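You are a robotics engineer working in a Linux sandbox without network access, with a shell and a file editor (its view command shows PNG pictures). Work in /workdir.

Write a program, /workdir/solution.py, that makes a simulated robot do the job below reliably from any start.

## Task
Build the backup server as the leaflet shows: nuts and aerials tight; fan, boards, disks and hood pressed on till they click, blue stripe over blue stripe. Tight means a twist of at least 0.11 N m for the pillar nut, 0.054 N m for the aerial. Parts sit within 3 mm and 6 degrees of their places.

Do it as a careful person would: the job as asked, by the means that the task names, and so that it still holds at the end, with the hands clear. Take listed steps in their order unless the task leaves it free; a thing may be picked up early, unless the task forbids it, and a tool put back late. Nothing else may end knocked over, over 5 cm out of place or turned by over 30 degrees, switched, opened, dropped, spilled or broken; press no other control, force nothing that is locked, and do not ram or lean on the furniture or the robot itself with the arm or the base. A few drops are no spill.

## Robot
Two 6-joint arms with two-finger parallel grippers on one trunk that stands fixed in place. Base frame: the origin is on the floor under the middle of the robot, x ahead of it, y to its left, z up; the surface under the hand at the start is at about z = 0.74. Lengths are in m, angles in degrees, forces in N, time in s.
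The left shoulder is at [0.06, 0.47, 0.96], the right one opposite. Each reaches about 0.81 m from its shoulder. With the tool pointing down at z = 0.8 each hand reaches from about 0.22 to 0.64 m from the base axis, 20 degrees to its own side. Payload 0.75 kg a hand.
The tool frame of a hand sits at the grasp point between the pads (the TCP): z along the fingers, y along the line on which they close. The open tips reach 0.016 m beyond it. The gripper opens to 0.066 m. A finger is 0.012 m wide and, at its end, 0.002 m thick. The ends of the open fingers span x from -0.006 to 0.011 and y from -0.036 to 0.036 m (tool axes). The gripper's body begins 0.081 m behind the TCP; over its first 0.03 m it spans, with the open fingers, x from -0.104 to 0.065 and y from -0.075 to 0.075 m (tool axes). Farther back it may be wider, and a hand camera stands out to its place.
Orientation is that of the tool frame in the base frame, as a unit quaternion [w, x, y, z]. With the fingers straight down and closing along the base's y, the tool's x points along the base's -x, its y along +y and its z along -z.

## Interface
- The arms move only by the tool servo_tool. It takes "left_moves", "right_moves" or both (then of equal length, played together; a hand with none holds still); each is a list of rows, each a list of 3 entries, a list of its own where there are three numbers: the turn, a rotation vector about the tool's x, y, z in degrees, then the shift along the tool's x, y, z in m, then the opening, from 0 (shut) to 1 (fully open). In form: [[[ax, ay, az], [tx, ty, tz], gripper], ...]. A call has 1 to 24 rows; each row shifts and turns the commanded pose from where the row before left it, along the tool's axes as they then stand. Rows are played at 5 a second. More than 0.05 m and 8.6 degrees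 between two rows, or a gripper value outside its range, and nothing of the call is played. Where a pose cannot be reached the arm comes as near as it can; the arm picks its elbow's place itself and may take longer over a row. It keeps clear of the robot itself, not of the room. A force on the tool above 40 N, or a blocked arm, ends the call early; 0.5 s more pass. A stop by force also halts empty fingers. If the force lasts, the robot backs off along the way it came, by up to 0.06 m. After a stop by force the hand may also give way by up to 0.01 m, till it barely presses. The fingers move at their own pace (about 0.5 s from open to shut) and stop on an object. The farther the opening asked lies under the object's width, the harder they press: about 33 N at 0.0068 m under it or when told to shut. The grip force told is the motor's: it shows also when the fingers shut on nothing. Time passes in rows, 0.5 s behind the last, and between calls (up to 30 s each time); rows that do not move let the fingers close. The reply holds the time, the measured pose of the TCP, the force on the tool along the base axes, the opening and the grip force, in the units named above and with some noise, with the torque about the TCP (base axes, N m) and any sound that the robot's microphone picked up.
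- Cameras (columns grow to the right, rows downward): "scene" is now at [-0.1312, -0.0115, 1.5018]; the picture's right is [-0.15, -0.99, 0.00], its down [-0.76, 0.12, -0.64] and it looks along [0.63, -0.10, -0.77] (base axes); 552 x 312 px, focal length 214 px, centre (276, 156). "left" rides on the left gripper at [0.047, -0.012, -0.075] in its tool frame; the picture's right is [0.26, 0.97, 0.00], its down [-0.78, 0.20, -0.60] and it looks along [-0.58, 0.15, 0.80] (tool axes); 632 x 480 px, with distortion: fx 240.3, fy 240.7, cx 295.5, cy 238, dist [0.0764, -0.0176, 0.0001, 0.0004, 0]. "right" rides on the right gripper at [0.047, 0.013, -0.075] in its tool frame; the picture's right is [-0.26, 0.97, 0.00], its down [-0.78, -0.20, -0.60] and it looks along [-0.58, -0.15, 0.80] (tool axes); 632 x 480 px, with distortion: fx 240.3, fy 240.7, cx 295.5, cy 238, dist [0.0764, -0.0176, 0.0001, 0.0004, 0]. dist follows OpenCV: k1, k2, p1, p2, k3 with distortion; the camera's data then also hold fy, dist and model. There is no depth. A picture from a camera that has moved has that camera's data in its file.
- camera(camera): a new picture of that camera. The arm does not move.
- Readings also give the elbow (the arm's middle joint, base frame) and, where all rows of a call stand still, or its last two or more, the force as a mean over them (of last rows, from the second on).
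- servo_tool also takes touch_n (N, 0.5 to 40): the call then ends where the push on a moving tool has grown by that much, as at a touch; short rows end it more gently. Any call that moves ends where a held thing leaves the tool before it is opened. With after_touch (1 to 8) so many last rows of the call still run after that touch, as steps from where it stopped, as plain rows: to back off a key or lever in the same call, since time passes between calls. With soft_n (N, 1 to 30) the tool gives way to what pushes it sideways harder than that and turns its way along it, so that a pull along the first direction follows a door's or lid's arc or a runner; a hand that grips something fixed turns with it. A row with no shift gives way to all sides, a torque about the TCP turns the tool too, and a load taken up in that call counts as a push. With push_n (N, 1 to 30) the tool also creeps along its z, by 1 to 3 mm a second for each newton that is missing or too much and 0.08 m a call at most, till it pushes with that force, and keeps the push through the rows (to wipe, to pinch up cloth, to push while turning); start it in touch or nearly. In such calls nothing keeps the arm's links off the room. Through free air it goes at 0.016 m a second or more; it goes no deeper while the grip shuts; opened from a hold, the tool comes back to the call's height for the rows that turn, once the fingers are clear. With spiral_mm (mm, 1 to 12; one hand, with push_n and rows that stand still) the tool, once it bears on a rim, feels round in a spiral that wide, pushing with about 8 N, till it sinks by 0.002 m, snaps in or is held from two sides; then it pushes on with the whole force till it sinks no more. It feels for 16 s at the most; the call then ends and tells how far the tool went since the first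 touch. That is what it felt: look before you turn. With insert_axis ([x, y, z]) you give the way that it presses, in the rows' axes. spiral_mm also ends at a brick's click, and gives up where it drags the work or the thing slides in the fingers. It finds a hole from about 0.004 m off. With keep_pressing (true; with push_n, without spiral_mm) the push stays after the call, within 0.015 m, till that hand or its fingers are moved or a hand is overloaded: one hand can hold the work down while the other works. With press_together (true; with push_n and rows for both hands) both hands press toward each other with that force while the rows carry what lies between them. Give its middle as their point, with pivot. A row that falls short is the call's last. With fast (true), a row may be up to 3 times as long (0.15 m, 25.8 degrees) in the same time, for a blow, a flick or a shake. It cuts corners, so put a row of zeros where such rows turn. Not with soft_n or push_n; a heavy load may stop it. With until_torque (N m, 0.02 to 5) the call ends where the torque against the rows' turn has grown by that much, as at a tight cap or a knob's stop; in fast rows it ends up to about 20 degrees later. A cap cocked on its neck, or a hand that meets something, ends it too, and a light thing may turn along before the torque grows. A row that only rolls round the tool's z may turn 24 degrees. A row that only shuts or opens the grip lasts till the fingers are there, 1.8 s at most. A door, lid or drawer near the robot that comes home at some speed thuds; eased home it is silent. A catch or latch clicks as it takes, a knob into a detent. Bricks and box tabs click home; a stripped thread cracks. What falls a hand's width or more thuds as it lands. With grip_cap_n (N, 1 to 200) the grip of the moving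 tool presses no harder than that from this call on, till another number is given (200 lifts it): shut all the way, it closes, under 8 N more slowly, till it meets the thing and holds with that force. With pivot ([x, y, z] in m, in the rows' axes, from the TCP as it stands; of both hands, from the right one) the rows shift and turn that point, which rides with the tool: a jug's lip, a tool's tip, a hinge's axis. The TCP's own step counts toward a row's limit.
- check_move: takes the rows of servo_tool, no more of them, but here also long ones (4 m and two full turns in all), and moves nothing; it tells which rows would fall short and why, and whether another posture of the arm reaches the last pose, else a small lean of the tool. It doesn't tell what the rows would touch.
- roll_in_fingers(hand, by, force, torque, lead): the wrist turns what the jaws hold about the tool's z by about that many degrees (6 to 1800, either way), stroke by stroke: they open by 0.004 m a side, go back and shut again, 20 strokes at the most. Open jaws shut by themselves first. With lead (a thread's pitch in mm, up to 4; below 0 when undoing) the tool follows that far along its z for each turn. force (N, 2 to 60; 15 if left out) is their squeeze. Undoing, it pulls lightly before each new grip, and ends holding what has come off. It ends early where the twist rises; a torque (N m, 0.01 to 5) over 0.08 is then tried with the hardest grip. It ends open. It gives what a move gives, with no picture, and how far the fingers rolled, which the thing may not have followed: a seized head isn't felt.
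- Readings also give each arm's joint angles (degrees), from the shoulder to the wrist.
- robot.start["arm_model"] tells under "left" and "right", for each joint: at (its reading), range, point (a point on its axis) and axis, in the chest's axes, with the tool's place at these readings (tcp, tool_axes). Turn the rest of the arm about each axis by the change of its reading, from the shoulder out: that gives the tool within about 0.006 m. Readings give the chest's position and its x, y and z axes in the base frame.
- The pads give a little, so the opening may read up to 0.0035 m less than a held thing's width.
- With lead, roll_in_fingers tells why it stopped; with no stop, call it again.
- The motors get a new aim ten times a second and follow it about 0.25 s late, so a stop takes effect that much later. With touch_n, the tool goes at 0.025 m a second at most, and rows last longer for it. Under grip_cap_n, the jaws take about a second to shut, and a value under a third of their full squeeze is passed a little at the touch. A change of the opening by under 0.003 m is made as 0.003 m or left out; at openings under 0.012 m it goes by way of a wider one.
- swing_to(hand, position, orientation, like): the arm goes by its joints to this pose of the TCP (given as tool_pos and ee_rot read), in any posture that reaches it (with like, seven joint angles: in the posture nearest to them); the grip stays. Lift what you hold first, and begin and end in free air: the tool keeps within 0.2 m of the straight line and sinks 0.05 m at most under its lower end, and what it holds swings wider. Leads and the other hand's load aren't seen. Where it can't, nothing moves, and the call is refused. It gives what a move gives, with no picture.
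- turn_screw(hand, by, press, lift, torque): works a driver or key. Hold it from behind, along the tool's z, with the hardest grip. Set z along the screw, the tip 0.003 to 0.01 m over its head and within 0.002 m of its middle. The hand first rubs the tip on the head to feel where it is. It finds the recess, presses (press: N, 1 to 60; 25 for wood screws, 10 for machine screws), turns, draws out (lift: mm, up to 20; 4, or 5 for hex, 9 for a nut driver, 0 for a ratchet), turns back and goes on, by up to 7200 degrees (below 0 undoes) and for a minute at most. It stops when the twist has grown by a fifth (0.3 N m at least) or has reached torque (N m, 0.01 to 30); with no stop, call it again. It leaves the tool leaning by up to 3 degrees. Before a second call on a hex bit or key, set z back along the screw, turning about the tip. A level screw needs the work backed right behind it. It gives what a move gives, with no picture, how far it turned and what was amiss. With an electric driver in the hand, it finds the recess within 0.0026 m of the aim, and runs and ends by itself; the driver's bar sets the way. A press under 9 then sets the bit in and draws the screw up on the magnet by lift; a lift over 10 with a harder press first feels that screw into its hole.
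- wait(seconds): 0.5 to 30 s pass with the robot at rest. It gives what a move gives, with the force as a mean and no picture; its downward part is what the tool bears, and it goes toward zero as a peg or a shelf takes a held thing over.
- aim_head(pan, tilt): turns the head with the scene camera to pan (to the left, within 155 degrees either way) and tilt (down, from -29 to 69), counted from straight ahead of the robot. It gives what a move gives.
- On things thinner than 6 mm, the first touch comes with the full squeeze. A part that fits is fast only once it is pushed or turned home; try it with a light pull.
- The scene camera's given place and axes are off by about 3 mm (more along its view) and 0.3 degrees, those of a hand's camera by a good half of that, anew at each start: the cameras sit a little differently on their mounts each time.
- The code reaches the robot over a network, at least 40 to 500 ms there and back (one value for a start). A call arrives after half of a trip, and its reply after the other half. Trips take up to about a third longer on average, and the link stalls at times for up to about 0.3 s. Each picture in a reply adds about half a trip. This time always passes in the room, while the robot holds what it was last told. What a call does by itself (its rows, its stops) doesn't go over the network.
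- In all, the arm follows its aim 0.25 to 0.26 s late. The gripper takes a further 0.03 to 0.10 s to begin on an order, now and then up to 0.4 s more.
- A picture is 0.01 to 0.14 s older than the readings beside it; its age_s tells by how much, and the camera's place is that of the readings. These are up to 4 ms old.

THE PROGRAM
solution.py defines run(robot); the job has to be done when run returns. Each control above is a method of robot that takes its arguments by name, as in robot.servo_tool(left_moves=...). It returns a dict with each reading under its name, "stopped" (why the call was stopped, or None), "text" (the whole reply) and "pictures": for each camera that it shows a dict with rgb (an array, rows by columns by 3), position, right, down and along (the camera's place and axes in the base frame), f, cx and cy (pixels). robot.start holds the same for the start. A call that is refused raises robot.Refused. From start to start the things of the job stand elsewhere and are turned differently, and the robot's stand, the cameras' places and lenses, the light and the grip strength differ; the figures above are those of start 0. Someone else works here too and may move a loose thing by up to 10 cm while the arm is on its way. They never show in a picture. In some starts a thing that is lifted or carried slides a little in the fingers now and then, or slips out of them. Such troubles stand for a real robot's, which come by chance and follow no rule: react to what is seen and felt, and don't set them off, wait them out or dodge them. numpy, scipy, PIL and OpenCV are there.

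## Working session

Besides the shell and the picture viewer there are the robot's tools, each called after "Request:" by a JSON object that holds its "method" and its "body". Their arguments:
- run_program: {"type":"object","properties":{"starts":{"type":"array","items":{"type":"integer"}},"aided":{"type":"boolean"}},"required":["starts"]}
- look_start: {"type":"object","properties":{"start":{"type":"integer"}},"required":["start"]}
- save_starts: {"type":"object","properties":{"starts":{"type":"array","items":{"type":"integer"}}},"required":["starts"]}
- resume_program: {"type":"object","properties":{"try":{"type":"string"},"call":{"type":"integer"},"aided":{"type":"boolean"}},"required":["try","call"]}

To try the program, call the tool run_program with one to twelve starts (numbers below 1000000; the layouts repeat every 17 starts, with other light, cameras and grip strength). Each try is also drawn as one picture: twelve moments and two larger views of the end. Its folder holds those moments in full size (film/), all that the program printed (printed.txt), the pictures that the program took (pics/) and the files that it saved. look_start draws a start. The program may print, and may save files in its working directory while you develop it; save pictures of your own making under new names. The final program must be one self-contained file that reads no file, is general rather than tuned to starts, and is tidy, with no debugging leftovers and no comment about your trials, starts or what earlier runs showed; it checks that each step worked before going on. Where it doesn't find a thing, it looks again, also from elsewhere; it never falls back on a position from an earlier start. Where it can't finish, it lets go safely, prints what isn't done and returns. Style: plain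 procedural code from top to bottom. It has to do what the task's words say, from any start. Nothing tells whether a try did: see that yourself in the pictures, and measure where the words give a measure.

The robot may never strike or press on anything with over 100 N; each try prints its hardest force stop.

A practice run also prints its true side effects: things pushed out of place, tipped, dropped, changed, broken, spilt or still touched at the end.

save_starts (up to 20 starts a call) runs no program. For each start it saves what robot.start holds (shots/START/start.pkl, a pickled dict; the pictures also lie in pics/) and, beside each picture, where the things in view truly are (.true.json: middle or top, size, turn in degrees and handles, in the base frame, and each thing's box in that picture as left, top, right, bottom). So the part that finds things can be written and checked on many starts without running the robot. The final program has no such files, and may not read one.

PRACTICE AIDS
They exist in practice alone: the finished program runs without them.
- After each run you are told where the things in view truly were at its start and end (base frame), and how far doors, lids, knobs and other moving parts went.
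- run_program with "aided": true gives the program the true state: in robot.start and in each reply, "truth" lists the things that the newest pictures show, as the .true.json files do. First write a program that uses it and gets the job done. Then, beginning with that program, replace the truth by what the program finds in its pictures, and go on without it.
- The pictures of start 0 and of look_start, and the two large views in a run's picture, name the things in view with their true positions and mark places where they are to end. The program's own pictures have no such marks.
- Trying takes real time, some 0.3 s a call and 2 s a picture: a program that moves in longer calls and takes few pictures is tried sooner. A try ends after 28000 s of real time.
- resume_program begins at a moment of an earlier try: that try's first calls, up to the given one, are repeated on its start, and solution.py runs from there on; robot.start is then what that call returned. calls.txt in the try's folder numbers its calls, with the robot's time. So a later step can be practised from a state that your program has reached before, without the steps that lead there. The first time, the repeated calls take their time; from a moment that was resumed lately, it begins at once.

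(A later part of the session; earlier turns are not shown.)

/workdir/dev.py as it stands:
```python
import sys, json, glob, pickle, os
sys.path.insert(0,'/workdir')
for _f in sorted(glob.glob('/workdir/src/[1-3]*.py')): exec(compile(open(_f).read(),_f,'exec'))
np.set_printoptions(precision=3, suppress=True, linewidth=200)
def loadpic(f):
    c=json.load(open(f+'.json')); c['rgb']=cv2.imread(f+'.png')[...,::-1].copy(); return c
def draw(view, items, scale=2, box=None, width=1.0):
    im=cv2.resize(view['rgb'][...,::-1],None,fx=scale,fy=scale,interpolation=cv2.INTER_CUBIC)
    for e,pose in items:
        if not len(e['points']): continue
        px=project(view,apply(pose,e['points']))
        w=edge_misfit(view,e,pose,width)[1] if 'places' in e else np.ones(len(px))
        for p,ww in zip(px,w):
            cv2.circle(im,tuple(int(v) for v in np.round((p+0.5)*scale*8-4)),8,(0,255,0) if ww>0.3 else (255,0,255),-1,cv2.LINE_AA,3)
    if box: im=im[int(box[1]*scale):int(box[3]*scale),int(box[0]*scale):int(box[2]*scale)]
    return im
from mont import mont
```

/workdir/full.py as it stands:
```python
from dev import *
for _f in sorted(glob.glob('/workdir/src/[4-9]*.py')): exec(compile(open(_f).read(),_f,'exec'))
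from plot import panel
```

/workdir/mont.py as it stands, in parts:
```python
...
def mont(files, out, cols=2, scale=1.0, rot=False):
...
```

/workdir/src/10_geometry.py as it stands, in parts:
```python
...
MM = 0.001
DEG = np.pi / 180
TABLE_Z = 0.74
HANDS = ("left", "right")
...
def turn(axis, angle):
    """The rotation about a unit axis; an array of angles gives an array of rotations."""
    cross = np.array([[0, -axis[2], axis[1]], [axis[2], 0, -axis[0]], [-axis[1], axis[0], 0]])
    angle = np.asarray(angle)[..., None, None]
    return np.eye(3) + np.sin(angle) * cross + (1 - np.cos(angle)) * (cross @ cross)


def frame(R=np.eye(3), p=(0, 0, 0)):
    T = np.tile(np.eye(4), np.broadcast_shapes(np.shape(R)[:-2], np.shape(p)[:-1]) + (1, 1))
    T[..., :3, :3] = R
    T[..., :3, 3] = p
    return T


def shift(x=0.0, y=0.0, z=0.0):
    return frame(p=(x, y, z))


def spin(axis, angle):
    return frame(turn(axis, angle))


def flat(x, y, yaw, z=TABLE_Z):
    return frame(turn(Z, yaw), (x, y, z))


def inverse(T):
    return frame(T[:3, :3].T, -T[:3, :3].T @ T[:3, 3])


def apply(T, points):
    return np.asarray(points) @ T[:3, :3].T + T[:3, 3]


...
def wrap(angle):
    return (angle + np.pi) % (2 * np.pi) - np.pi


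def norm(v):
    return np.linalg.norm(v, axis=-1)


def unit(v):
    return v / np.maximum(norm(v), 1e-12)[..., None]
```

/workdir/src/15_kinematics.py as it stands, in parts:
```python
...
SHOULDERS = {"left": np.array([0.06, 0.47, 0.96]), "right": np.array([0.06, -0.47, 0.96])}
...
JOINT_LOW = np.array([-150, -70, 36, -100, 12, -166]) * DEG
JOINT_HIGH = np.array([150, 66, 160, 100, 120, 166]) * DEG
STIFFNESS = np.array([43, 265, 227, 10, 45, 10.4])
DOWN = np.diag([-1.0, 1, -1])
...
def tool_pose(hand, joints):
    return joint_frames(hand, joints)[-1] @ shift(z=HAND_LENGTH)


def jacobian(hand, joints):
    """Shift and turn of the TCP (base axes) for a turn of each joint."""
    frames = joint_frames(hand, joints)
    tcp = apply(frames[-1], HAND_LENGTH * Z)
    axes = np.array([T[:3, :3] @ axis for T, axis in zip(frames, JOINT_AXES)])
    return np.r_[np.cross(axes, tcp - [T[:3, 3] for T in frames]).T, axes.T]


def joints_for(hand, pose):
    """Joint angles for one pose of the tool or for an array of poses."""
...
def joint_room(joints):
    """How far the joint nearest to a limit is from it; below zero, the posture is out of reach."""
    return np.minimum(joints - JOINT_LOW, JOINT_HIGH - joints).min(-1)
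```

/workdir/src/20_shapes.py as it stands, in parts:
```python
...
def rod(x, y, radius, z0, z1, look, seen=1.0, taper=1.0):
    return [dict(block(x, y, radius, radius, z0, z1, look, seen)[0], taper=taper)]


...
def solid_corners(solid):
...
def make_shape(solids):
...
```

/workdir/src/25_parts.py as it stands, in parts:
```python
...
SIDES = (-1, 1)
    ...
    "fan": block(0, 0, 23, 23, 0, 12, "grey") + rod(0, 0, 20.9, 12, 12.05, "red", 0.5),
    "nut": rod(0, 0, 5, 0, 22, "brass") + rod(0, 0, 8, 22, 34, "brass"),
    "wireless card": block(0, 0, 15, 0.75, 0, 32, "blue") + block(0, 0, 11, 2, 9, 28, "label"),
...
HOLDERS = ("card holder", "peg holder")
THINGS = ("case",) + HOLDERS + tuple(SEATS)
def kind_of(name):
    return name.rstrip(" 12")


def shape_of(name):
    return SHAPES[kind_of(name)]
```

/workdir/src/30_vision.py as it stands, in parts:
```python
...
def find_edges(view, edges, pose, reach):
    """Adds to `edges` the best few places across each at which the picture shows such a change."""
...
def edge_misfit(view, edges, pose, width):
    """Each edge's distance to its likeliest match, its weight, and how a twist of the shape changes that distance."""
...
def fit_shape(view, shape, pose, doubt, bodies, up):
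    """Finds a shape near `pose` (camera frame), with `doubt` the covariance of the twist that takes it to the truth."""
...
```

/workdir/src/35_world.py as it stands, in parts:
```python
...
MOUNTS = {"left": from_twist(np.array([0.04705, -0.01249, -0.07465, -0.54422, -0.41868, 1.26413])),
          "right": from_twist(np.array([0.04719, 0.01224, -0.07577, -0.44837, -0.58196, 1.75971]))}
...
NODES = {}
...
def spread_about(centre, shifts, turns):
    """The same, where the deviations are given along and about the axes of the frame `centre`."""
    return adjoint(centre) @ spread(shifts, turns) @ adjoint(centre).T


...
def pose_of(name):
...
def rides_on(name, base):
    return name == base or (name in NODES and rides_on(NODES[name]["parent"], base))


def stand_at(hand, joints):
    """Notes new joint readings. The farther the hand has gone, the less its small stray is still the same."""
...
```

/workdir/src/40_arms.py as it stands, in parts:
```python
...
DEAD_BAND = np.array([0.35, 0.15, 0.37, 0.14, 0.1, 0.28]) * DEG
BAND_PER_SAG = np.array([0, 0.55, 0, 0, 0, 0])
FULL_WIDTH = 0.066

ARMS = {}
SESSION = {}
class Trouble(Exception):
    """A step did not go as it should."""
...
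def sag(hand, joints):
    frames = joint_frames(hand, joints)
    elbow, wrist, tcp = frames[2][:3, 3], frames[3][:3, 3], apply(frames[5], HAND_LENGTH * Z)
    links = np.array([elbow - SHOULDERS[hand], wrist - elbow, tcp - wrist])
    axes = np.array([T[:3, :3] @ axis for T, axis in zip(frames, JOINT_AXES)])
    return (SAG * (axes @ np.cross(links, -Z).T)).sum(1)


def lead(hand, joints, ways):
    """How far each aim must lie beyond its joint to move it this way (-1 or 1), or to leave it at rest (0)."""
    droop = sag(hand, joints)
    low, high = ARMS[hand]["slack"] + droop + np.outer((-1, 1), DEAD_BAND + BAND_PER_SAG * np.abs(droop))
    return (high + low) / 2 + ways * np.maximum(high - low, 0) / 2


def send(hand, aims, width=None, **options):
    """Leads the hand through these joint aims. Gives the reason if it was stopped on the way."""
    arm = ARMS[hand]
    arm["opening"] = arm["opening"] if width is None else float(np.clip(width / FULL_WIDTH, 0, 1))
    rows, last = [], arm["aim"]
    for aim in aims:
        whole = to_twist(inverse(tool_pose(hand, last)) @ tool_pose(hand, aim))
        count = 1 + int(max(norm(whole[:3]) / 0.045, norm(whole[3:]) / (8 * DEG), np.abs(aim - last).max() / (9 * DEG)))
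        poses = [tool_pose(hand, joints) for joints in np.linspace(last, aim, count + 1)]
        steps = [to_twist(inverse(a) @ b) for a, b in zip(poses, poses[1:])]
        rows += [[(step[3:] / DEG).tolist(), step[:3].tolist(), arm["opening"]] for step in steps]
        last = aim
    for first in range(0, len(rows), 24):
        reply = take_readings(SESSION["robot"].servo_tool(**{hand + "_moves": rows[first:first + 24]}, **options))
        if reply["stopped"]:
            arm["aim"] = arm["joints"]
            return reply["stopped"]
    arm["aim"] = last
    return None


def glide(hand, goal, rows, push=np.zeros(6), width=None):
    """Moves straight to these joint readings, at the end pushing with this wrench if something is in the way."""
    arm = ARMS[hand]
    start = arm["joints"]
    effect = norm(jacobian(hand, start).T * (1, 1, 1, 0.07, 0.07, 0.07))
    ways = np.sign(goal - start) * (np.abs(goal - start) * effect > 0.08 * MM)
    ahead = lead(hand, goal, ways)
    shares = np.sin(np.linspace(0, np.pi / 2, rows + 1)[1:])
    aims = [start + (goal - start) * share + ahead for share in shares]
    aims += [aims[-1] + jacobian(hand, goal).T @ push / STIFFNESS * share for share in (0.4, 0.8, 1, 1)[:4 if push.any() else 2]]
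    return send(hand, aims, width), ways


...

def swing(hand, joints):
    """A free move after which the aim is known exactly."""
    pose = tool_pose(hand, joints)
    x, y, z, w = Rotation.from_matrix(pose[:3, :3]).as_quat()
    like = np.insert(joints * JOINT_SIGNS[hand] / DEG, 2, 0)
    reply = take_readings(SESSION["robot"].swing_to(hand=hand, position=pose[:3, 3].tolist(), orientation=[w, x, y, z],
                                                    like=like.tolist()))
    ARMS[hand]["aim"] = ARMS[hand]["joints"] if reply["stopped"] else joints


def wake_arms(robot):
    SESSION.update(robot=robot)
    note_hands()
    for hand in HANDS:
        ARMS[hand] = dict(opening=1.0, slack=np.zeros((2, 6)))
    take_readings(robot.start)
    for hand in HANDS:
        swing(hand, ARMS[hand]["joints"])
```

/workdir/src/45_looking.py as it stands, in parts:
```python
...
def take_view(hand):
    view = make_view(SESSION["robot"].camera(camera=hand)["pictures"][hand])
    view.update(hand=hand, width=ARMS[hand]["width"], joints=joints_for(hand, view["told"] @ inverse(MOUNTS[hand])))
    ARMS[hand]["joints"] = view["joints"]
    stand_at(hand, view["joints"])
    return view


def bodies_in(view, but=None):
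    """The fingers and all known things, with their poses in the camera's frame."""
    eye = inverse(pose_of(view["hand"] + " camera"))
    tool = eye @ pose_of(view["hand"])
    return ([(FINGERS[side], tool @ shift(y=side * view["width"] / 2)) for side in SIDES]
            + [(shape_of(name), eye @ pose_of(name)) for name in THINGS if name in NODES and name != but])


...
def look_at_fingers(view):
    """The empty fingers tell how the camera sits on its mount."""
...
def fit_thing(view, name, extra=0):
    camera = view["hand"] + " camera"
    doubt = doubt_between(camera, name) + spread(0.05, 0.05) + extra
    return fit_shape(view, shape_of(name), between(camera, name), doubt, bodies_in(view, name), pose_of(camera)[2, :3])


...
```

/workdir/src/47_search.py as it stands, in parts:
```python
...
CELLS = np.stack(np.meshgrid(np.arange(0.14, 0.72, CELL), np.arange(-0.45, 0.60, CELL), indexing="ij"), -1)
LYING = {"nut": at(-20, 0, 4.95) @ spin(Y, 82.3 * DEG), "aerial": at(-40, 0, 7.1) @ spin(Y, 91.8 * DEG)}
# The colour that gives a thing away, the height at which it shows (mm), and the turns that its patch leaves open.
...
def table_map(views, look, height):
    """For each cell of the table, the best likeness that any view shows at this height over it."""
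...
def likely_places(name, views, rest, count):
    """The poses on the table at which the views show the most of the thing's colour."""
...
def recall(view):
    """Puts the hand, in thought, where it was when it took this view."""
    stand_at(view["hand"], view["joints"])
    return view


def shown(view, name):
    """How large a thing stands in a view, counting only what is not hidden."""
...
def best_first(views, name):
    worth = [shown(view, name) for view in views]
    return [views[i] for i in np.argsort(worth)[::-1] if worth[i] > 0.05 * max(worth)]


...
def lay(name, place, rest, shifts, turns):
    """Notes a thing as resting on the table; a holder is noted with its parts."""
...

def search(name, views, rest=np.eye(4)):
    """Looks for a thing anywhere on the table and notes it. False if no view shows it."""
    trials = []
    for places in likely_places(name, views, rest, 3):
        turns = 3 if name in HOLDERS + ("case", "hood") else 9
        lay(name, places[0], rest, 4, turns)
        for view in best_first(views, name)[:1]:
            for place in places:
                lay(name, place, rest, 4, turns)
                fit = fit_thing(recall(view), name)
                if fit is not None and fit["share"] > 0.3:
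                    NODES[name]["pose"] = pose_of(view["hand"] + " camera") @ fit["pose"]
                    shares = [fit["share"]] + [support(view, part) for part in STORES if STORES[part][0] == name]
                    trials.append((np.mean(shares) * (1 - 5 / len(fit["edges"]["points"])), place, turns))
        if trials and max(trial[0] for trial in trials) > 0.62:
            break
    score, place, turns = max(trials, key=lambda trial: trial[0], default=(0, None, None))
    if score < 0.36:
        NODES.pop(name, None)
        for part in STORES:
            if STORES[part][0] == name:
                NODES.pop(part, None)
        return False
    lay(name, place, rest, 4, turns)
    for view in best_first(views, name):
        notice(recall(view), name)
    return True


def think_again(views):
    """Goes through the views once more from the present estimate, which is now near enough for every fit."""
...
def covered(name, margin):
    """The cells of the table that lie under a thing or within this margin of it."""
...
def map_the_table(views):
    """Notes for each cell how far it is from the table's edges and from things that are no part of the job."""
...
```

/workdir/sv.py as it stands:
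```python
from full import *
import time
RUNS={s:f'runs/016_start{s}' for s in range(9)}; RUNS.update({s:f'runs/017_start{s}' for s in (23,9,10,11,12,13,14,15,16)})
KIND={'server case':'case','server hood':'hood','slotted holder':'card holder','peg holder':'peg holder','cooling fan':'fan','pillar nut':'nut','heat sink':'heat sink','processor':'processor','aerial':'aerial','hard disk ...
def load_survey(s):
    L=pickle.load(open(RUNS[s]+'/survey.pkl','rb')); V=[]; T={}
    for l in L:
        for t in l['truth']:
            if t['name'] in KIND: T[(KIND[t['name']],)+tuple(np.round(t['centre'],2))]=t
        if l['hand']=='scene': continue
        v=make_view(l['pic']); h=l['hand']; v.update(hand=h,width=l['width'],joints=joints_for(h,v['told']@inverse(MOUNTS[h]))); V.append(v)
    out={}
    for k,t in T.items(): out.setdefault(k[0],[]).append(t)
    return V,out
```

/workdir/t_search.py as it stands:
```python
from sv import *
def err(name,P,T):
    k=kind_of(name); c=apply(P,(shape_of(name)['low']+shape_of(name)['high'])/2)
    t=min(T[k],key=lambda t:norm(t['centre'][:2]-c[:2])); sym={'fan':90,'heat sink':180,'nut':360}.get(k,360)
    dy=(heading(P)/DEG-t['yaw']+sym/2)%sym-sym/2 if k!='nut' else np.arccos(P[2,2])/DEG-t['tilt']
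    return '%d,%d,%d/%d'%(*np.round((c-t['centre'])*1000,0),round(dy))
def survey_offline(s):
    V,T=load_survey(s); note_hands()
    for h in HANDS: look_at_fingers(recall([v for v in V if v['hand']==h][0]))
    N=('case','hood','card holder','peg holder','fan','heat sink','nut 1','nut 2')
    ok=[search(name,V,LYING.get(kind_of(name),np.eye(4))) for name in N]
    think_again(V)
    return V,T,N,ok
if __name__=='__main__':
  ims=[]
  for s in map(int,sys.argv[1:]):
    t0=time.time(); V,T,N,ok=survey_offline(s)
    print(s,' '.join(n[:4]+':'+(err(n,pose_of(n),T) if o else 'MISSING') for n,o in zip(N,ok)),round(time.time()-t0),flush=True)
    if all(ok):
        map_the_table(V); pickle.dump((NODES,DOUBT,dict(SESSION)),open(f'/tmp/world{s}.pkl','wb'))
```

View /workdir/v/a.png

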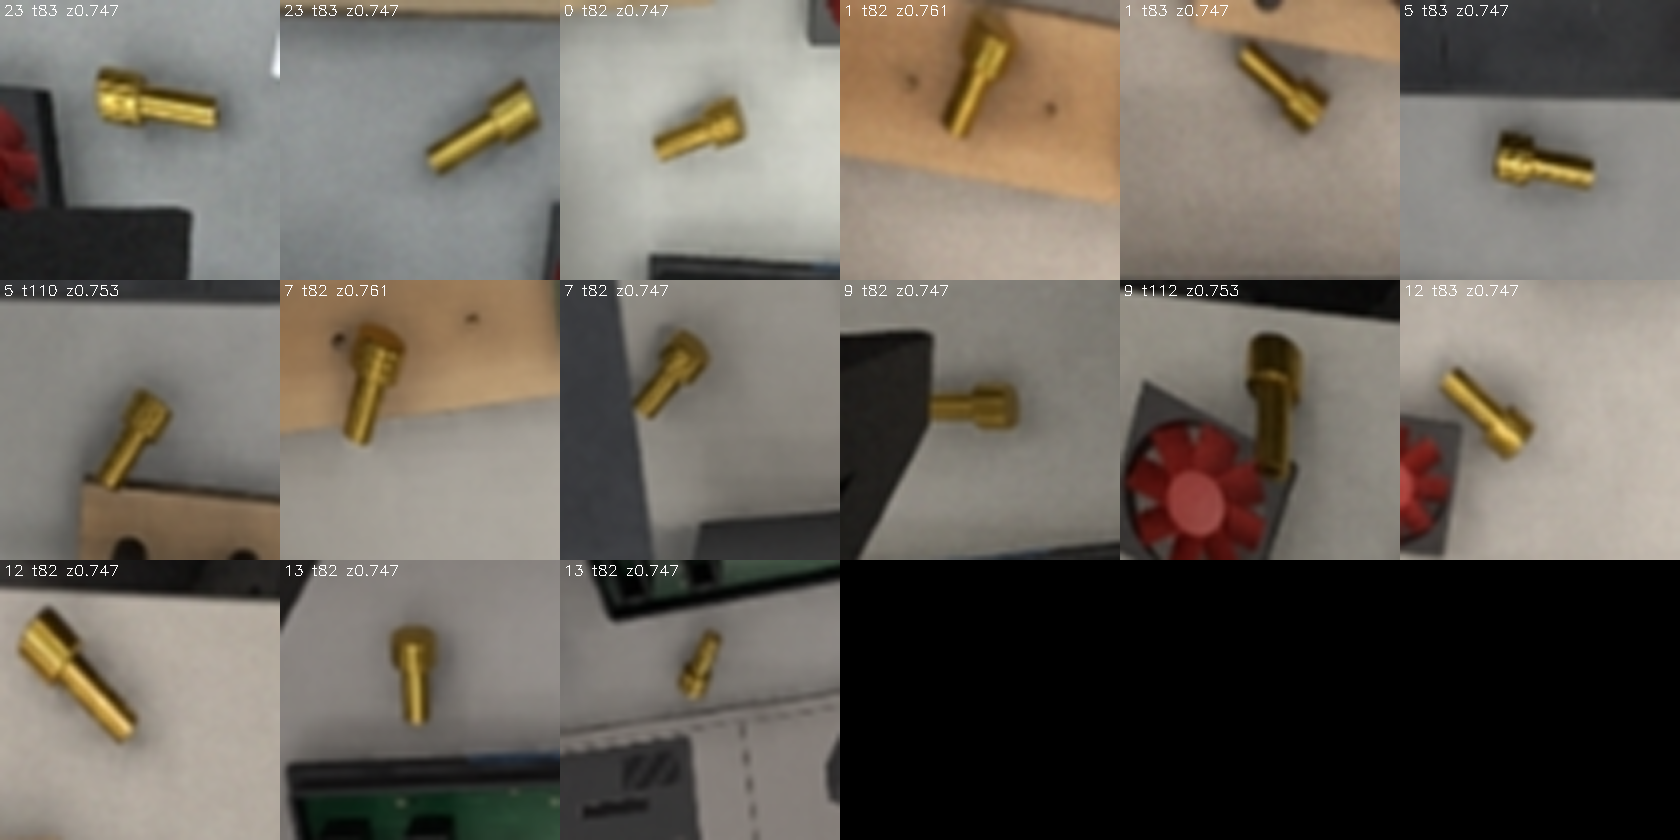

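```bash
cd /workdir && cat > c_nut2.py <<'EOF'
from t_search import *
import copy
items=[]
for s in (23,10,11,12,14,15,16,3):
    V,T,N,ok=survey_offline(s)
    for n in ('nut 1','nut 2'):
        if n not in NODES: continue
        for v in best_first(V,n)[:2]:
            recall(v); cam=pose_of(v['hand']+' camera'); P=pose_of(n); c=apply(P,(0,0,0.017))
            # slide along the ray to the true height
            c2=cam[:3,3]+(c-cam[:3,3])*(0.7468-cam[2,3])/(c[2]-cam[2,3])
            yaw=np.arctan2(P[1,2],P[0,2])
            items.append((v,cam,c2,yaw,bodies_in(v,n)))
pickle.dump(items,open('/tmp/nutitems.pkl','wb'))
EOF
python3 c_nut2.py; cat > c_nut3.py <<'EOF'
from full import *
items=pickle.load(open('/tmp/nutitems.pkl','rb'))
P=dict(r1=4.3,r2=7.8,h=22,L=34)
def build(P): return rod(0,0,P['r1'],0,P['h'],'brass')+rod(0,0,P['r2'],P['h'],P['L'],'brass')
names=list(P); poses=[None]*len(items)
for it in range(6):
    base=build(P); shape=make_shape(base); H=np.eye(4)*0.01; b=np.zeros(4); sh=[]
    M=np.array([[s['middle'],s['half']] for s in base]); dM=[(np.array([[s['middle'],s['half']] for s in build({**P,n:P[n]+0.01})])-M)/0.01 for n in names]
    for i,(v,cam,c,yaw,B) in enumerate(items):
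        rest=spin(Y,82.4*DEG)@shift(z=-0.017)
        pose=inverse(cam)@flat(c[0],c[1],yaw,c[2])@rest
        D=spread_about(inverse(rest),(2,2,0.2),(0.1,0.5,4))
        f=fit_shape(v,shape,pose,D,B,cam[2,:3])
        if f is None or f['share']<0.4: continue
        e=f['edges']; sh.append(f['share']); find_edges(v,e,f['pose'],3); g,w,J=edge_misfit(v,e,f['pose'],1.5)
        u=(e['points']-M[e['owner'],0])/M[e['owner'],1]
        Jp=np.stack([((d[e['owner'],0]+u*d[e['owner'],1])*J[:,:3]).sum(1) for d in dM],1)
        A=J.T@(J*w[:,None])+np.linalg.inv(D); Bm=J.T@(Jp*w[:,None])
        H+=Jp.T@(Jp*w[:,None])-Bm.T@np.linalg.solve(A,Bm); b+=Jp.T@(w*g)-Bm.T@np.linalg.solve(A,J.T@(w*g))
        poses[i]=f
    d=np.linalg.solve(H,b)
    for n,x in zip(names,d): P[n]=round(P[n]+float(x),2)
    print(len(sh),len(items),np.mean(sh).round(3),P)
ims=[]
for (v,*_),f in list(zip(items,poses))[::3]:
    if f: x,y=f['edges']['pixels'].mean(0).astype(int); ims.append(draw(v,[(f['edges'],f['pose'])],5,(max(x-28,0),max(y-28,0),x+28,y+28)))
mont(ims,'v/a.png',6,1)
EOF
python3 c_nut3.py
```

```text
31 31 0.662 {'r1': 4.42, 'r2': 7.37, 'h': 22.18, 'L': 33.42}
31 31 0.756 {'r1': 4.45, 'r2': 7.33, 'h': 22.21, 'L': 33.25}
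31 31 0.763 {'r1': 4.46, 'r2': 7.32, 'h': 22.21, 'L': 33.19}
31 31 0.764 {'r1': 4.47, 'r2': 7.33, 'h': 22.18, 'L': 33.16}
31 31 0.765 {'r1': 4.47, 'r2': 7.32, 'h': 22.23, 'L': 33.18}
31 31 0.764 {'r1': 4.47, 'r2': 7.32, 'h': 22.25, 'L': 33.17}
```

View /workdir/v/a.png

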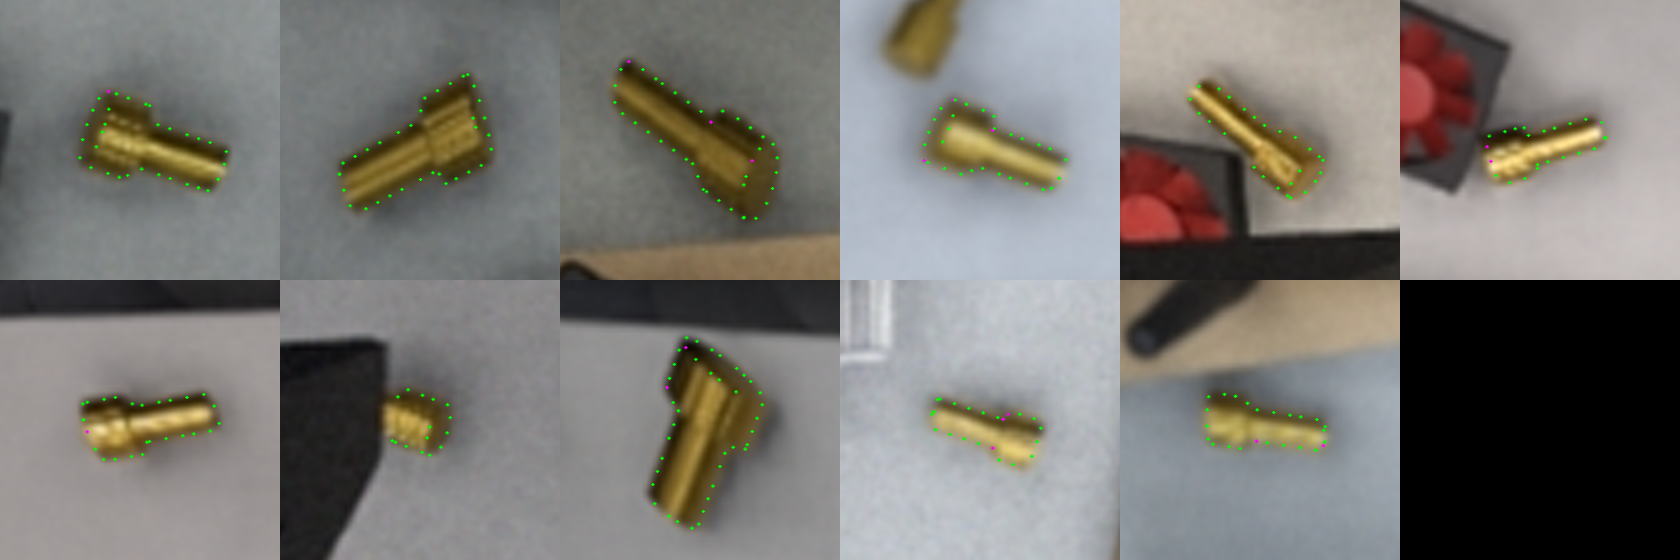

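```bash
cd /workdir && sed -i 's/"nut": rod(0, 0, 5, 0, 22, "brass") + rod(0, 0, 8, 22, 34, "brass")/"nut": rod(0, 0, 4.5, 0.2, 22.5, "brass") + rod(0, 0, 7.4, 22.5, 33.6, "brass")/' src/25_parts.py && sed -i 's/at(-20, 0, 4.95)/at(-20, 0, 4.46)/' src/47_search.py && cat > t1.py <<'EOF'
from t_search import *
ims=[]
for s in (1,7):
    V,T,N,ok=survey_offline(s); print(ok,[ (n,err(n,pose_of(n),T)) for n in ('nut 1','nut 2') if n in NODES])
    m=table_map(V,'brass',8*MM); ims.append(cv2.resize((np.dstack([m,table_map(V,'wood',.014),m])*255).astype(np.uint8)[::-1,::-1],None,fx=2.5,fy=2.5))
    print([np.round(p[0][:2,3],3) for p in likely_places('nut 2',V,LYING['nut'],3)],[t['centre'] for t in T['nut']])
mont(ims,'v/a.png',2,1)
EOF
python3 t1.py
```

```text
[True, True, True, True, True, True, True, False] [('nut 1', '5,-3,-2/-2')]
[array([ 0.329, -0.15 ]), array([0.56 , 0.018]), array([ 0.575, -0.003])] [[0.323, -0.147, 0.761], [0.353, -0.249, 0.747]]
[True, True, True, True, True, True, True, False] [('nut 1', '7,1,-1/-1')]
[array([ 0.35 , -0.135]), array([0.569, 0.042]), array([ 0.704, -0.207])] [[0.342, -0.137, 0.761], [0.391, -0.328, 0.747]]
```

View /workdir/v/a.png

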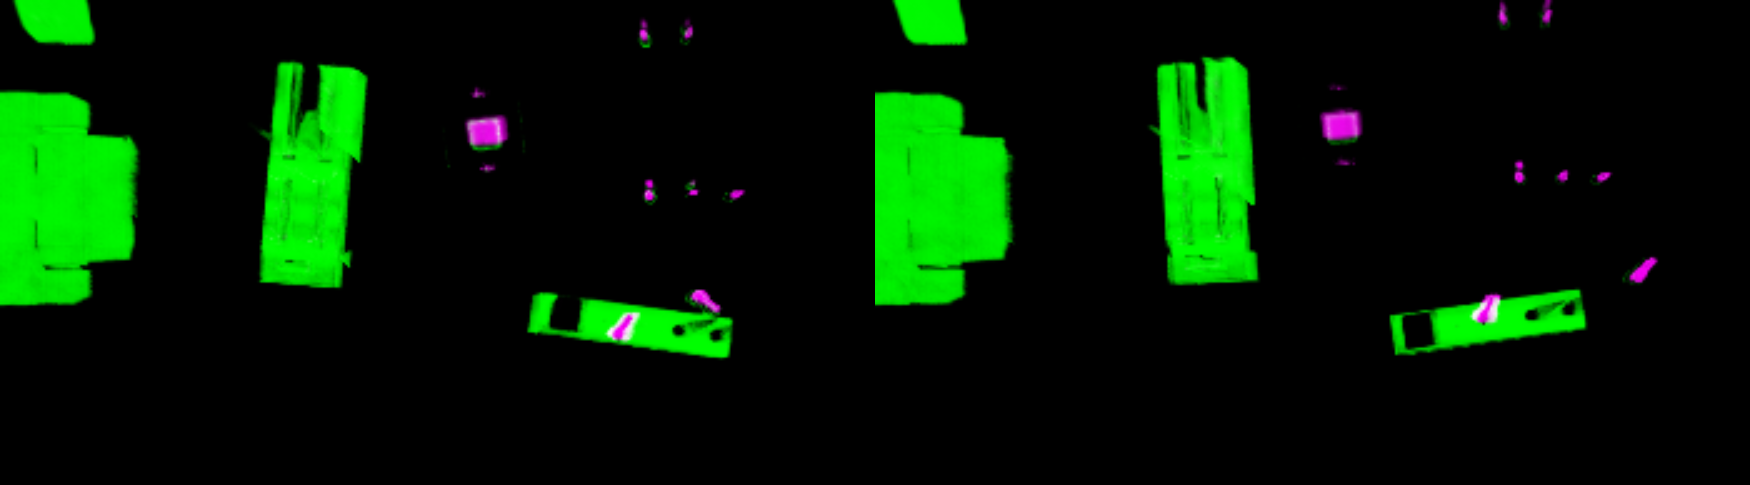

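```bash
cd /workdir && cat > src/42_room.py <<'EOF'


# ---------------------------------------------------------------- room to move

DECK_FRONT, DECK_TOP = 0.185, 0.836
TIP = np.array([3.3, 0, 16.66]) * MM


def finger_balls():
    """Points on a finger with its pad in y = 0, each with the margin that it is to keep."""
    shares = np.array([0, 0.04, 0.09, 0.15, 0.22, 0.3, 0.4, 0.52, 0.65, 0.8, 1])[:, None]
    edges = (((8.6, 0), (25.5, 1)), ((-1.9, 0), (-24, 5)), ((8.6, 2), (21, 30)), ((-1.9, 2), (-22, 30)), ((3.3, 2), (0, 30)),
             ((3.3, 0), (0, 0)))
    balls = [np.array([*tip, 16.7, 0]) + shares * (np.array([*root, -45, 2]) - [*tip, 16.7, 0]) for tip, root in edges]
    return np.vstack(balls + [(x, y, z, 7) for x in (-22, 0, 24) for y in (8, 24) for z in (-52, -66)]) * MM


def body_balls():
    face = [(x, y, -89, 13) for x in np.linspace(-97, 58, 9) for y in np.linspace(-68, 68, 8)]
    rim = [(x, y, -115, 16) for x, y, _, _ in face if x in (-97, 58) or abs(y) == 68]
    camera = [(52, y, -86, 27) for y in (-16, 0, 16)]
    return np.array(face + rim + camera + [(0, 0, z, 60) for z in (-150, -200)], float) * MM


FINGER_BALLS, BODY_BALLS = finger_balls(), body_balls()


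def hand_balls(width):
    return np.vstack([(FINGER_BALLS + (0, width / 2, 0, 0)) * (1, side, 1, 1) for side in SIDES] + [BODY_BALLS])


def balls_of(name):
    """Points all over a thing, in its own frame."""
    shape = shape_of(name)
    if "balls" not in shape:
        points = np.vstack([shape["points"]] + [solid_corners(solid) for solid in shape["solids"]])
        pitch = norm(shape["high"] - shape["low"]) / 22
        points = points[np.unique(np.round(points / pitch), axis=0, return_index=True)[1]]
        shape["balls"] = np.c_[points, np.zeros(len(points))]
    return shape["balls"]


def moved_balls(pose, balls):
    return np.c_[apply(pose, balls[:, :3]), balls[:, 3]]


def shape_gaps(shape, points, within):
    """How far points lie outside a shape; exact only where that is less than `within`."""
    gaps = np.maximum(shape["low"] - points, points - shape["high"]).max(-1)
    near = gaps < within
    gaps[near] = np.maximum.reduceat(points[near] @ shape["planes"][:, :3].T + shape["planes"][:, 3], shape["first"], axis=1).min(1)
    return gaps


def clearance(poses, balls, but=(), table=True, enough=0.03):
    """For each pose, the least gap between these balls and the room, leaving out some things and what rides on them."""
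    points = np.einsum("...ij,bj->...bi", poses[..., :3, :3], balls[:, :3]) + poses[..., None, :3, 3]
    x, z = points[..., 0], points[..., 2]
    gaps = np.minimum(np.maximum(x - DECK_FRONT, z - DECK_TOP), 0.8 * (SESSION.get("far", 1) - x) + 0.55 * (z - TABLE_Z))
    gaps = np.minimum(gaps, z - TABLE_Z) if table else gaps
    for name in THINGS:
        if name in NODES and not any(rides_on(name, other) for other in but):
            gaps = np.minimum(gaps, shape_gaps(shape_of(name), apply(inverse(pose_of(name)), points), enough + balls[:, 3]))
    return np.minimum((gaps - balls[:, 3]).min(-1), enough)


def held_by(hand):
    return next((name for name in THINGS if name in NODES and NODES[name]["parent"] == hand), None)


def moving_balls(hand):
    """The hand as it is now, with what it holds."""
    held = held_by(hand)
    return np.vstack([hand_balls(ARMS[hand]["width"])] + ([moved_balls(NODES[held]["pose"], balls_of(held))] if held else []))


def true_poses(hand, readings):
    return np.array([tool_pose(hand, joints + NODES[hand]["offsets"]) for joints in readings]) @ NODES[hand]["pose"]


def raised(hand, joints, height):
    """The posture in which the hand is this much higher, drawn back toward its shoulder as far as its reach demands."""
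    pose = tool_pose(hand, joints)
    back = unit((SHOULDERS[hand] - pose[:3, 3]) * (1, 1, 0))
    options = joints_for(hand, frame(p=height * Z + np.outer(np.arange(0, 0.15, 0.005), back)) @ pose)
    options[:, 5] = joints[5] + wrap(options[:, 5] - joints[5])
    return np.clip(options[np.minimum(joint_room(options), 0).argmax()], JOINT_LOW, JOINT_HIGH)


def path_clearance(hand, stops):
    readings = [joints for a, b in zip(stops, stops[1:]) for joints in np.linspace(a, b, 3 + int(np.abs(b - a).max() / (2.5 * DEG)))]
    return clearance(true_poses(hand, readings), moving_balls(hand), [hand]).min()


def travel(hand, goal):
    """Up, across and down to these joint readings, clear of all that is known."""
    start, balls = ARMS[hand]["joints"], moving_balls(hand)
    ends = true_poses(hand, [start, goal])
    lows = [(apply(pose, balls[:, :3])[:, 2] - balls[:, 3]).min() - TABLE_Z for pose in ends]
    paths = [[start, goal]] if norm(ends[0, :3, 3] - ends[1, :3, 3]) < 0.06 and np.abs(goal - start).max() < 0.5 else []
    paths += [[start] + [raised(hand, end, height - low) for end, low in zip((start, goal), lows) if low < height - 0.01] + [goal]
              for height in (0.13, 0.17, 0.21, 0.25)]
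    wanted = min(0.8 * clearance(ends, balls, [hand]).min() - 1 * MM, 0.02)
    rooms = [min(path_clearance(hand, path), wanted) for path in paths]
    if max(rooms) < min(wanted, 0):
        raise Trouble("there is no free way for the " + hand + " hand")
    for joints in paths[int(np.argmax(rooms))][1:]:
        move(hand, joints)


def park(hand):
    goal = joints_for(hand, frame(DOWN, (0.28, SHOULDERS[hand][1], 1.04)))
    if np.abs(goal - ARMS[hand]["joints"]).max() > 8 * DEG:
        travel(hand, goal)


def other(hand):
    return HANDS[1 - HANDS.index(hand)]
EOF
python3 - <<'EOF'
import re
p='/workdir/src/40_arms.py'; s=open(p).read()
a=s.index('def lead('); b=s.index('def send(')
s=s[:a]+'''def yielding(hand, joints, wrench):
    """How far the aims must lie beyond the joints for the tool to exert this force and torque."""
    return jacobian(hand, joints).T @ wrench / STIFFNESS


def lead(hand, joints, ways):
    """How far each aim must lie beyond its joint to move it this way (-1 or 1), or to leave it at rest (0)."""
    droop = sag(hand, joints) + yielding(hand, joints, np.r_[ARMS[hand]["load"] * Z, 0, 0, 0])
    low, high = ARMS[hand]["slack"] + droop + np.outer((-1, 1), DEAD_BAND + BAND_PER_SAG * np.abs(droop))
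    return (high + low) / 2 + ways * np.maximum(high - low, 0) / 2


'''+s[b:]
a=s.index('def glide('); b=s.index('def swing(')
s=s[:a]+'''def ways_between(hand, start, goal):
    return np.sign(goal - start) * (np.abs(goal - start) * norm(jacobian(hand, start).T * LEVERS) > 0.2 * MM)


def glide(hand, goal, rows, push=np.zeros(6), width=None):
    """Moves straight to these joint readings, at the end pushing with this wrench if something is in the way."""
    start = ARMS[hand]["joints"]
    ways = ways_between(hand, start, goal)
    shares = (1 - np.cos(np.linspace(0.5 if rows > 3 else 1.5, np.pi, rows + 1)[1:])) / 2
    aims = [joints + lead(hand, joints, ways) for joints in start + np.outer(shares, goal - start)]
    aims += [aims[-1] + yielding(hand, goal, push) * share for share in (0.4, 0.8, 1, 1)[:4 if push.any() else 1]]
    return send(hand, aims, width)


def move(hand, goal, pace=0.03, width=None):
    """A move through free air, with this many metres to a row."""
    start = ARMS[hand]["joints"]
    way = max(norm(jacobian(hand, (start + goal) / 2)[:3] @ (goal - start)), np.abs(goal - start).max() * 0.3)
    if glide(hand, goal, 2 + int(way / pace), width=width):
        raise Trouble("the " + hand + " hand met something")


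def settle(hand, goal, tolerance=0.8 * MM, tries=4, weights=LEVERS):
    """Brings the joint readings to the goal in free air, and learns the dead bands as it goes."""
    arm = ARMS[hand]
    for _ in range(tries):
        start = arm["joints"]
        if norm(jacobian(hand, start) @ (goal - start) * weights) < tolerance:
            return True
        move(hand, goal, 6 * MM)
        ways = ways_between(hand, start, goal)
        short = np.clip(goal - arm["joints"], -0.4 * DEG, 0.4 * DEG)
        arm["slack"] += np.where([ways < 0, ways > 0], 0.3 * short, 0)
    return False


'''+s[b:]
s=s.replace('FULL_WIDTH = 0.066\n','FULL_WIDTH = 0.066\nLEVERS = np.array([1, 1, 1, 0.05, 0.05, 0.05])\n').replace('dict(opening=1.0, slack','dict(opening=1.0, load=0.0, slack')
open(p,'w').write(s)

p='/workdir/src/47_search.py'; s=open(p).read()
s=s.replace('''def search(name, views, rest=np.eye(4)):''','''def on_top(name, place, rest):
    """The place, lifted till the thing lies on what is there."""
    lifted = frame(p=np.outer(np.arange(0, 0.11, 2 * MM), Z)) @ place
    return lifted[(clearance(lifted @ rest, balls_of(name), [name], table=False) > -1.5 * MM).argmax()]


def search(name, views, rest=np.eye(4)):''')
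s=s.replace('''        lay(name, places[0], rest, 4, turns)
        for view''','''        if turns > 3:
            tops = [on_top(name, place, rest) for place in places]
            places = [top for top in tops if top[2, 3] > TABLE_Z + 4 * MM] + places
        lay(name, places[0], rest, 4, turns)
        for view''')
s+='''

def camera_at(x, y, z, tip, swivel):
    """A hand's camera that looks down, tipped forward and swivelled by so many degrees."""
    return frame(turn(Z, swivel * DEG) @ turn(Y, -tip * DEG) @ np.array([[0, 1, 0], [1, 0, 0], [0, 0, -1]]), (x, y, z))


LOOKOUTS = ({"left": ((0.30, 0.13, 1.09, 22, 0), (0.31, 0.10, 1.12, 48, -10), (0.33, 0.33, 1.12, 50, 5), (0.29, 0.32, 1.13, 28, 0)),
             "right": ((0.30, -0.13, 1.09, 20, 0), (0.28, -0.06, 1.12, 38, 10), (0.34, -0.14, 1.12, 52, 0))},
            {"left": ((0.44, 0.16, 1.10, 25, -30), (0.50, 0.30, 1.10, 25, 0), (0.36, 0.05, 1.08, 15, -20), (0.38, 0.46, 1.10, 25, 0)),
             "right": ((0.44, -0.16, 1.10, 25, 30), (0.50, -0.33, 1.10, 25, 10), (0.32, -0.30, 1.08, 15, 0))})


def views_from(lookouts):
    views = []
    for hand in HANDS:
        if held_by(hand) != "hood":
            park(other(hand))
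            for lookout in lookouts[hand]:
                travel(hand, joints_for(hand, camera_at(*lookout) @ inverse(MOUNTS[hand])))
                views.append(take_view(hand))
            park(hand)
    return views


def back_to_now():
    for hand in HANDS:
        stand_at(hand, ARMS[hand]["joints"])


def first_survey():
    """Finds all that the job needs, and maps the table."""
    views = []
    for lookouts in LOOKOUTS:
        views += views_from(lookouts)
        for hand in HANDS:
            look_at_fingers(recall(next(view for view in views[::-1] if view["hand"] == hand)))
        missing = [name for name in ("case", "hood") + HOLDERS + ("fan", "heat sink", "nut 1", "nut 2")
                   if name not in NODES and not search(name, views, LYING.get(kind_of(name), np.eye(4)))]
        if not missing:
            think_again(views)
            map_the_table(views)
        back_to_now()
        if not missing:
            return
    raise Trouble("not found: " + ", ".join(missing))
'''
open(p,'w').write(s)
EOF
python3 - <<'EOF'
from full import *
a=30*DEG
print(np.allclose(camera_at(0,0,0,30,0)[:3,:3],np.array([[0,np.cos(a),np.sin(a)],[1,0,0],[0,np.sin(a),-np.cos(a)]])))
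for L in LOOKOUTS:
    for h in HANDS:
        for l in L[h]:
            T=camera_at(*l)@inverse(MOUNTS[h]); q=joints_for(h,T); print(h,l,np.round(joint_room(q)/DEG),T[:3,3],(apply(T,BODY_BALLS[:,:3])[:,2].min()).round(3))
EOF
(python3 t_search.py 23 0 1 2 3 4 5 7 8 > /tmp/a.txt &  python3 t_search.py 9 10 11 12 13 14 15 16 > /tmp/b.txt; wait; cat /tmp/a.txt /tmp/b.txt)
```

```text
True
left (0.3, 0.13, 1.09, 22, 0) 23.0 [0.328 0.13  1.005] 1.063
left (0.31, 0.1, 1.12, 48, -10) 26.0 [0.371 0.089 1.056] 1.129
left (0.33, 0.33, 1.12, 50, 5) 44.0 [0.394 0.336 1.059] 1.128
left (0.29, 0.32, 1.13, 28, 0) 26.0 [0.327 0.32  1.049] 1.12
right (0.3, -0.13, 1.09, 20, 0) 22.0 [ 0.325 -0.13   1.003] 1.057
right (0.28, -0.06, 1.12, 38, 10) 14.0 [ 0.33  -0.051  1.045] 1.13
right (0.34, -0.14, 1.12, 52, 0) 33.0 [ 0.407 -0.14   1.06 ] 1.126
left (0.44, 0.16, 1.1, 25, -30) -25.0 [0.468 0.144 1.017] 1.082
left (0.5, 0.3, 1.1, 25, 0) -5.0 [0.533 0.3   1.017] 1.082
left (0.36, 0.05, 1.08, 15, -20) -25.0 [0.377 0.044 0.993] 1.034
left (0.38, 0.46, 1.1, 25, 0) 26.0 [0.413 0.46  1.017] 1.082
right (0.44, -0.16, 1.1, 25, 30) -25.0 [ 0.468 -0.144  1.016] 1.081
right (0.5, -0.33, 1.1, 25, 10) 1.0 [ 0.532 -0.324  1.016] 1.081
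right (0.32, -0.3, 1.08, 15, 0) 24.0 [ 0.337 -0.3    0.992] 1.033
23 case:1,-7,-1/-1 hood:-2,-7,0/-1 card:4,-5,0/-1 peg :-1,-3,0/-1 fan:-1,-4,0/-1 heat:2,-5,0/-1 nut :-1,-4,-1/0 nut :1,-4,-1/0 15
0 case:-3,2,-1/0 hood:-2,1,0/0 card:-5,2,0/0 peg :-3,1,0/1 fan:-3,1,0/0 heat:-3,1,0/0 nut :-2,1,-1/1 nut :-1,0,0/2 13
1 case:5,-1,-1/0 hood:5,-2,0/0 card:4,0,0/0 peg :5,-3,0/0 fan:3,-1,0/0 heat:5,-1,0/0 nut :5,-2,-3/-3 nut :5,-3,-2/-2 12
2 case:1,1,-1/0 hood:1,1,0/0 card:0,2,0/0 peg :-1,0,0/0 fan:0,1,0/-1 heat:0,1,0/0 nut :0,1,0/0 nut :0,1,0/1 10
3 case:0,4,-1/1 hood:1,3,0/1 card:-2,3,0/0 peg :0,1,0/1 fan:1,1,0/0 heat:0,2,0/0 nut :2,2,0/1 nut :-1,2,-1/0 12
4 case:3,3,-1/0 hood:5,4,0/0 card:2,5,0/0 peg :4,3,0/1 fan:1,4,0/1 heat:2,2,0/1 nut :5,3,-1/0 nut :5,3,-2/-1 11
5 case:4,-3,-1/0 hood:3,-3,0/0 card:5,-1,0/-1 peg :3,-2,0/0 fan:3,-2,0/-1 heat:5,-2,0/0 nut :2,-1,-2/1 nut :2,0,-1/1 11
7 case:6,3,-1/1 hood:8,3,0/0 card:5,4,0/0 peg :6,1,0/0 fan:5,2,0/0 heat:6,2,0/1 nut :7,2,-1/-2 nut :8,1,-1/-1 11
8 case:1,-2,-1/0 hood:0,-2,0/0 card:0,-1,0/0 peg :0,-1,0/0 fan:1,-2,0/0 heat:0,-2,0/1 nut :1,-1,-3/-1 nut :0,-2,-2/0 10
9 case:1,-2,-1/0 hood:1,-2,0/0 card:2,-1,0/0 peg :-1,0,0/0 fan:0,-1,0/0 heat:0,-2,0/0 nut :1,-2,0/-1 nut :0,0,-1/-2 12
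10 case:1,2,-1/1 hood:3,1,0/1 card:0,2,0/1 peg :2,2,0/0 fan:0,0,0/0 heat:1,1,0/1 nut :2,0,1/-2 nut :4,2,-3/2 13
11 case:2,-4,-1/0 hood:1,-4,0/0 card:3,-3,0/0 peg :1,-2,0/0 fan:2,-3,0/0 heat:2,-3,0/0 nut :2,-2,-3/-2 nut :2,-2,-2/-2 12
12 case:-5,1,-1/0 hood:-4,1,0/1 card:-5,2,0/0 peg :-4,0,0/0 fan:-5,1,0/0 heat:-5,0,0/0 nut :-4,1,0/1 nut :-5,0,-1/0 13
13 case:4,3,-1/0 hood:4,3,0/0 card:3,4,0/0 peg :3,2,0/0 fan:3,4,0/0 heat:3,2,0/1 nut :4,3,-1/-1 nut :3,4,1/2 13
14 case:1,0,-1/0 hood:1,-1,0/0 card:0,-1,0/0 peg :0,0,0/0 fan:0,0,0/0 heat:0,1,0/0 nut :0,0,-1/0 nut :0,0,0/6 11
15 case:-2,-1,-1/-1 hood:-4,-1,0/0 card:-2,-1,0/0 peg :-3,-1,0/0 fan:-1,0,0/0 heat:-1,-1,0/0 nut :-3,-1,-1/0 nut :MISSING 12
16 case:1,-1,-1/0 hood:0,-1,0/0 card:3,1,0/-1 peg :1,0,0/0 fan:3,2,0/0 heat:2,1,0/0 nut :2,1,-2/0 nut :2,1,-2/0 13
```

```bash
cd /workdir && python3 - <<'EOF'
p='/workdir/src/47_search.py'; s=open(p).read()
s=s.replace('((0.44, 0.16, 1.10, 25, -30), (0.50, 0.30, 1.10, 25, 0), (0.36, 0.05, 1.08, 15, -20), (0.38, 0.46, 1.10, 25, 0))','((0.42, 0.19, 1.08, 38, -30), (0.47, 0.32, 1.08, 34, 0), (0.29, 0.05, 1.08, 24, -20), (0.38, 0.46, 1.10, 25, 0))')
s=s.replace('((0.44, -0.16, 1.10, 25, 30), (0.50, -0.33, 1.10, 25, 10), (0.32, -0.30, 1.08, 15, 0))','((0.42, -0.19, 1.08, 38, 30), (0.47, -0.33, 1.08, 32, 10), (0.30, -0.30, 1.08, 15, 0))')
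open(p,'w').write(s)
EOF
cat > t1.py <<'EOF'
from t_search import *
for h in HANDS: print([int(joint_room(joints_for(h,camera_at(*l)@inverse(MOUNTS[h])))/DEG) for l in LOOKOUTS[1][h]])
V,T,N,ok=survey_offline(15); print(ok,[t['centre'] for t in T['nut']])
for places in likely_places('nut 2',V,LYING['nut'],3):
    lay('nut 2',places[0],LYING['nut'],4,9); print(places[0][:2,3],[round(shown(v,'nut 2'),2) for v in V])
    for v in best_first(V,'nut 2')[:2]:
        for p in places:
            lay('nut 2',p,LYING['nut'],4,9); f=fit_thing(recall(v),'nut 2'); print(f and (round(f['share'],2),len(f['edges']['points'])),end=' ')
    print()
ims=[]
for s in (23,0,1,2,4,5,8,9,10,12,13,14):
    n,d,S=pickle.load(open(f'/tmp/world{s}.pkl','rb')); NODES.update(n)
    b=S['bare']; im=np.dstack([np.clip(b*2500,0,255)]*2+[(b==0)*90+np.any([covered(k,0) for k in THINGS],axis=0)*160]).astype(np.uint8)
    ims.append(cv2.resize(im[::-1,::-1],None,fx=1.3,fy=1.3))
mont(ims,'v/a.png',4,1)
EOF
python3 t1.py
```

```text
[20, 26, 5, 25]
[20, 25, 25]
[True, True, True, True, True, True, True, False] [[0.307, -0.177, 0.747], [0.339, 0.022, 0.747]]
[0.338 0.024] [np.float64(2.65), np.float64(2.55), np.float64(0.0), np.float64(1.64), np.float64(0.0), np.float64(2.42), np.float64(0.0)]
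(np.float64(0.81), 13) (np.float64(0.42), 12) (np.float64(0.79), 36) (np.float64(0.47), 35) 
[0.554 0.081] [np.float64(0.12), np.float64(0.12), np.float64(0.09), np.float64(0.0), np.float64(0.09), np.float64(0.1), np.float64(0.02)]
None None None None 
[0.347 0.048] [np.float64(2.72), np.float64(2.58), np.float64(0.0), np.float64(0.97), np.float64(0.0), np.float64(2.32), np.float64(0.0)]
(np.float64(0.12), 22) (np.float64(0.34), 20) (np.float64(0.1), 31) (np.float64(0.25), 39) 
```

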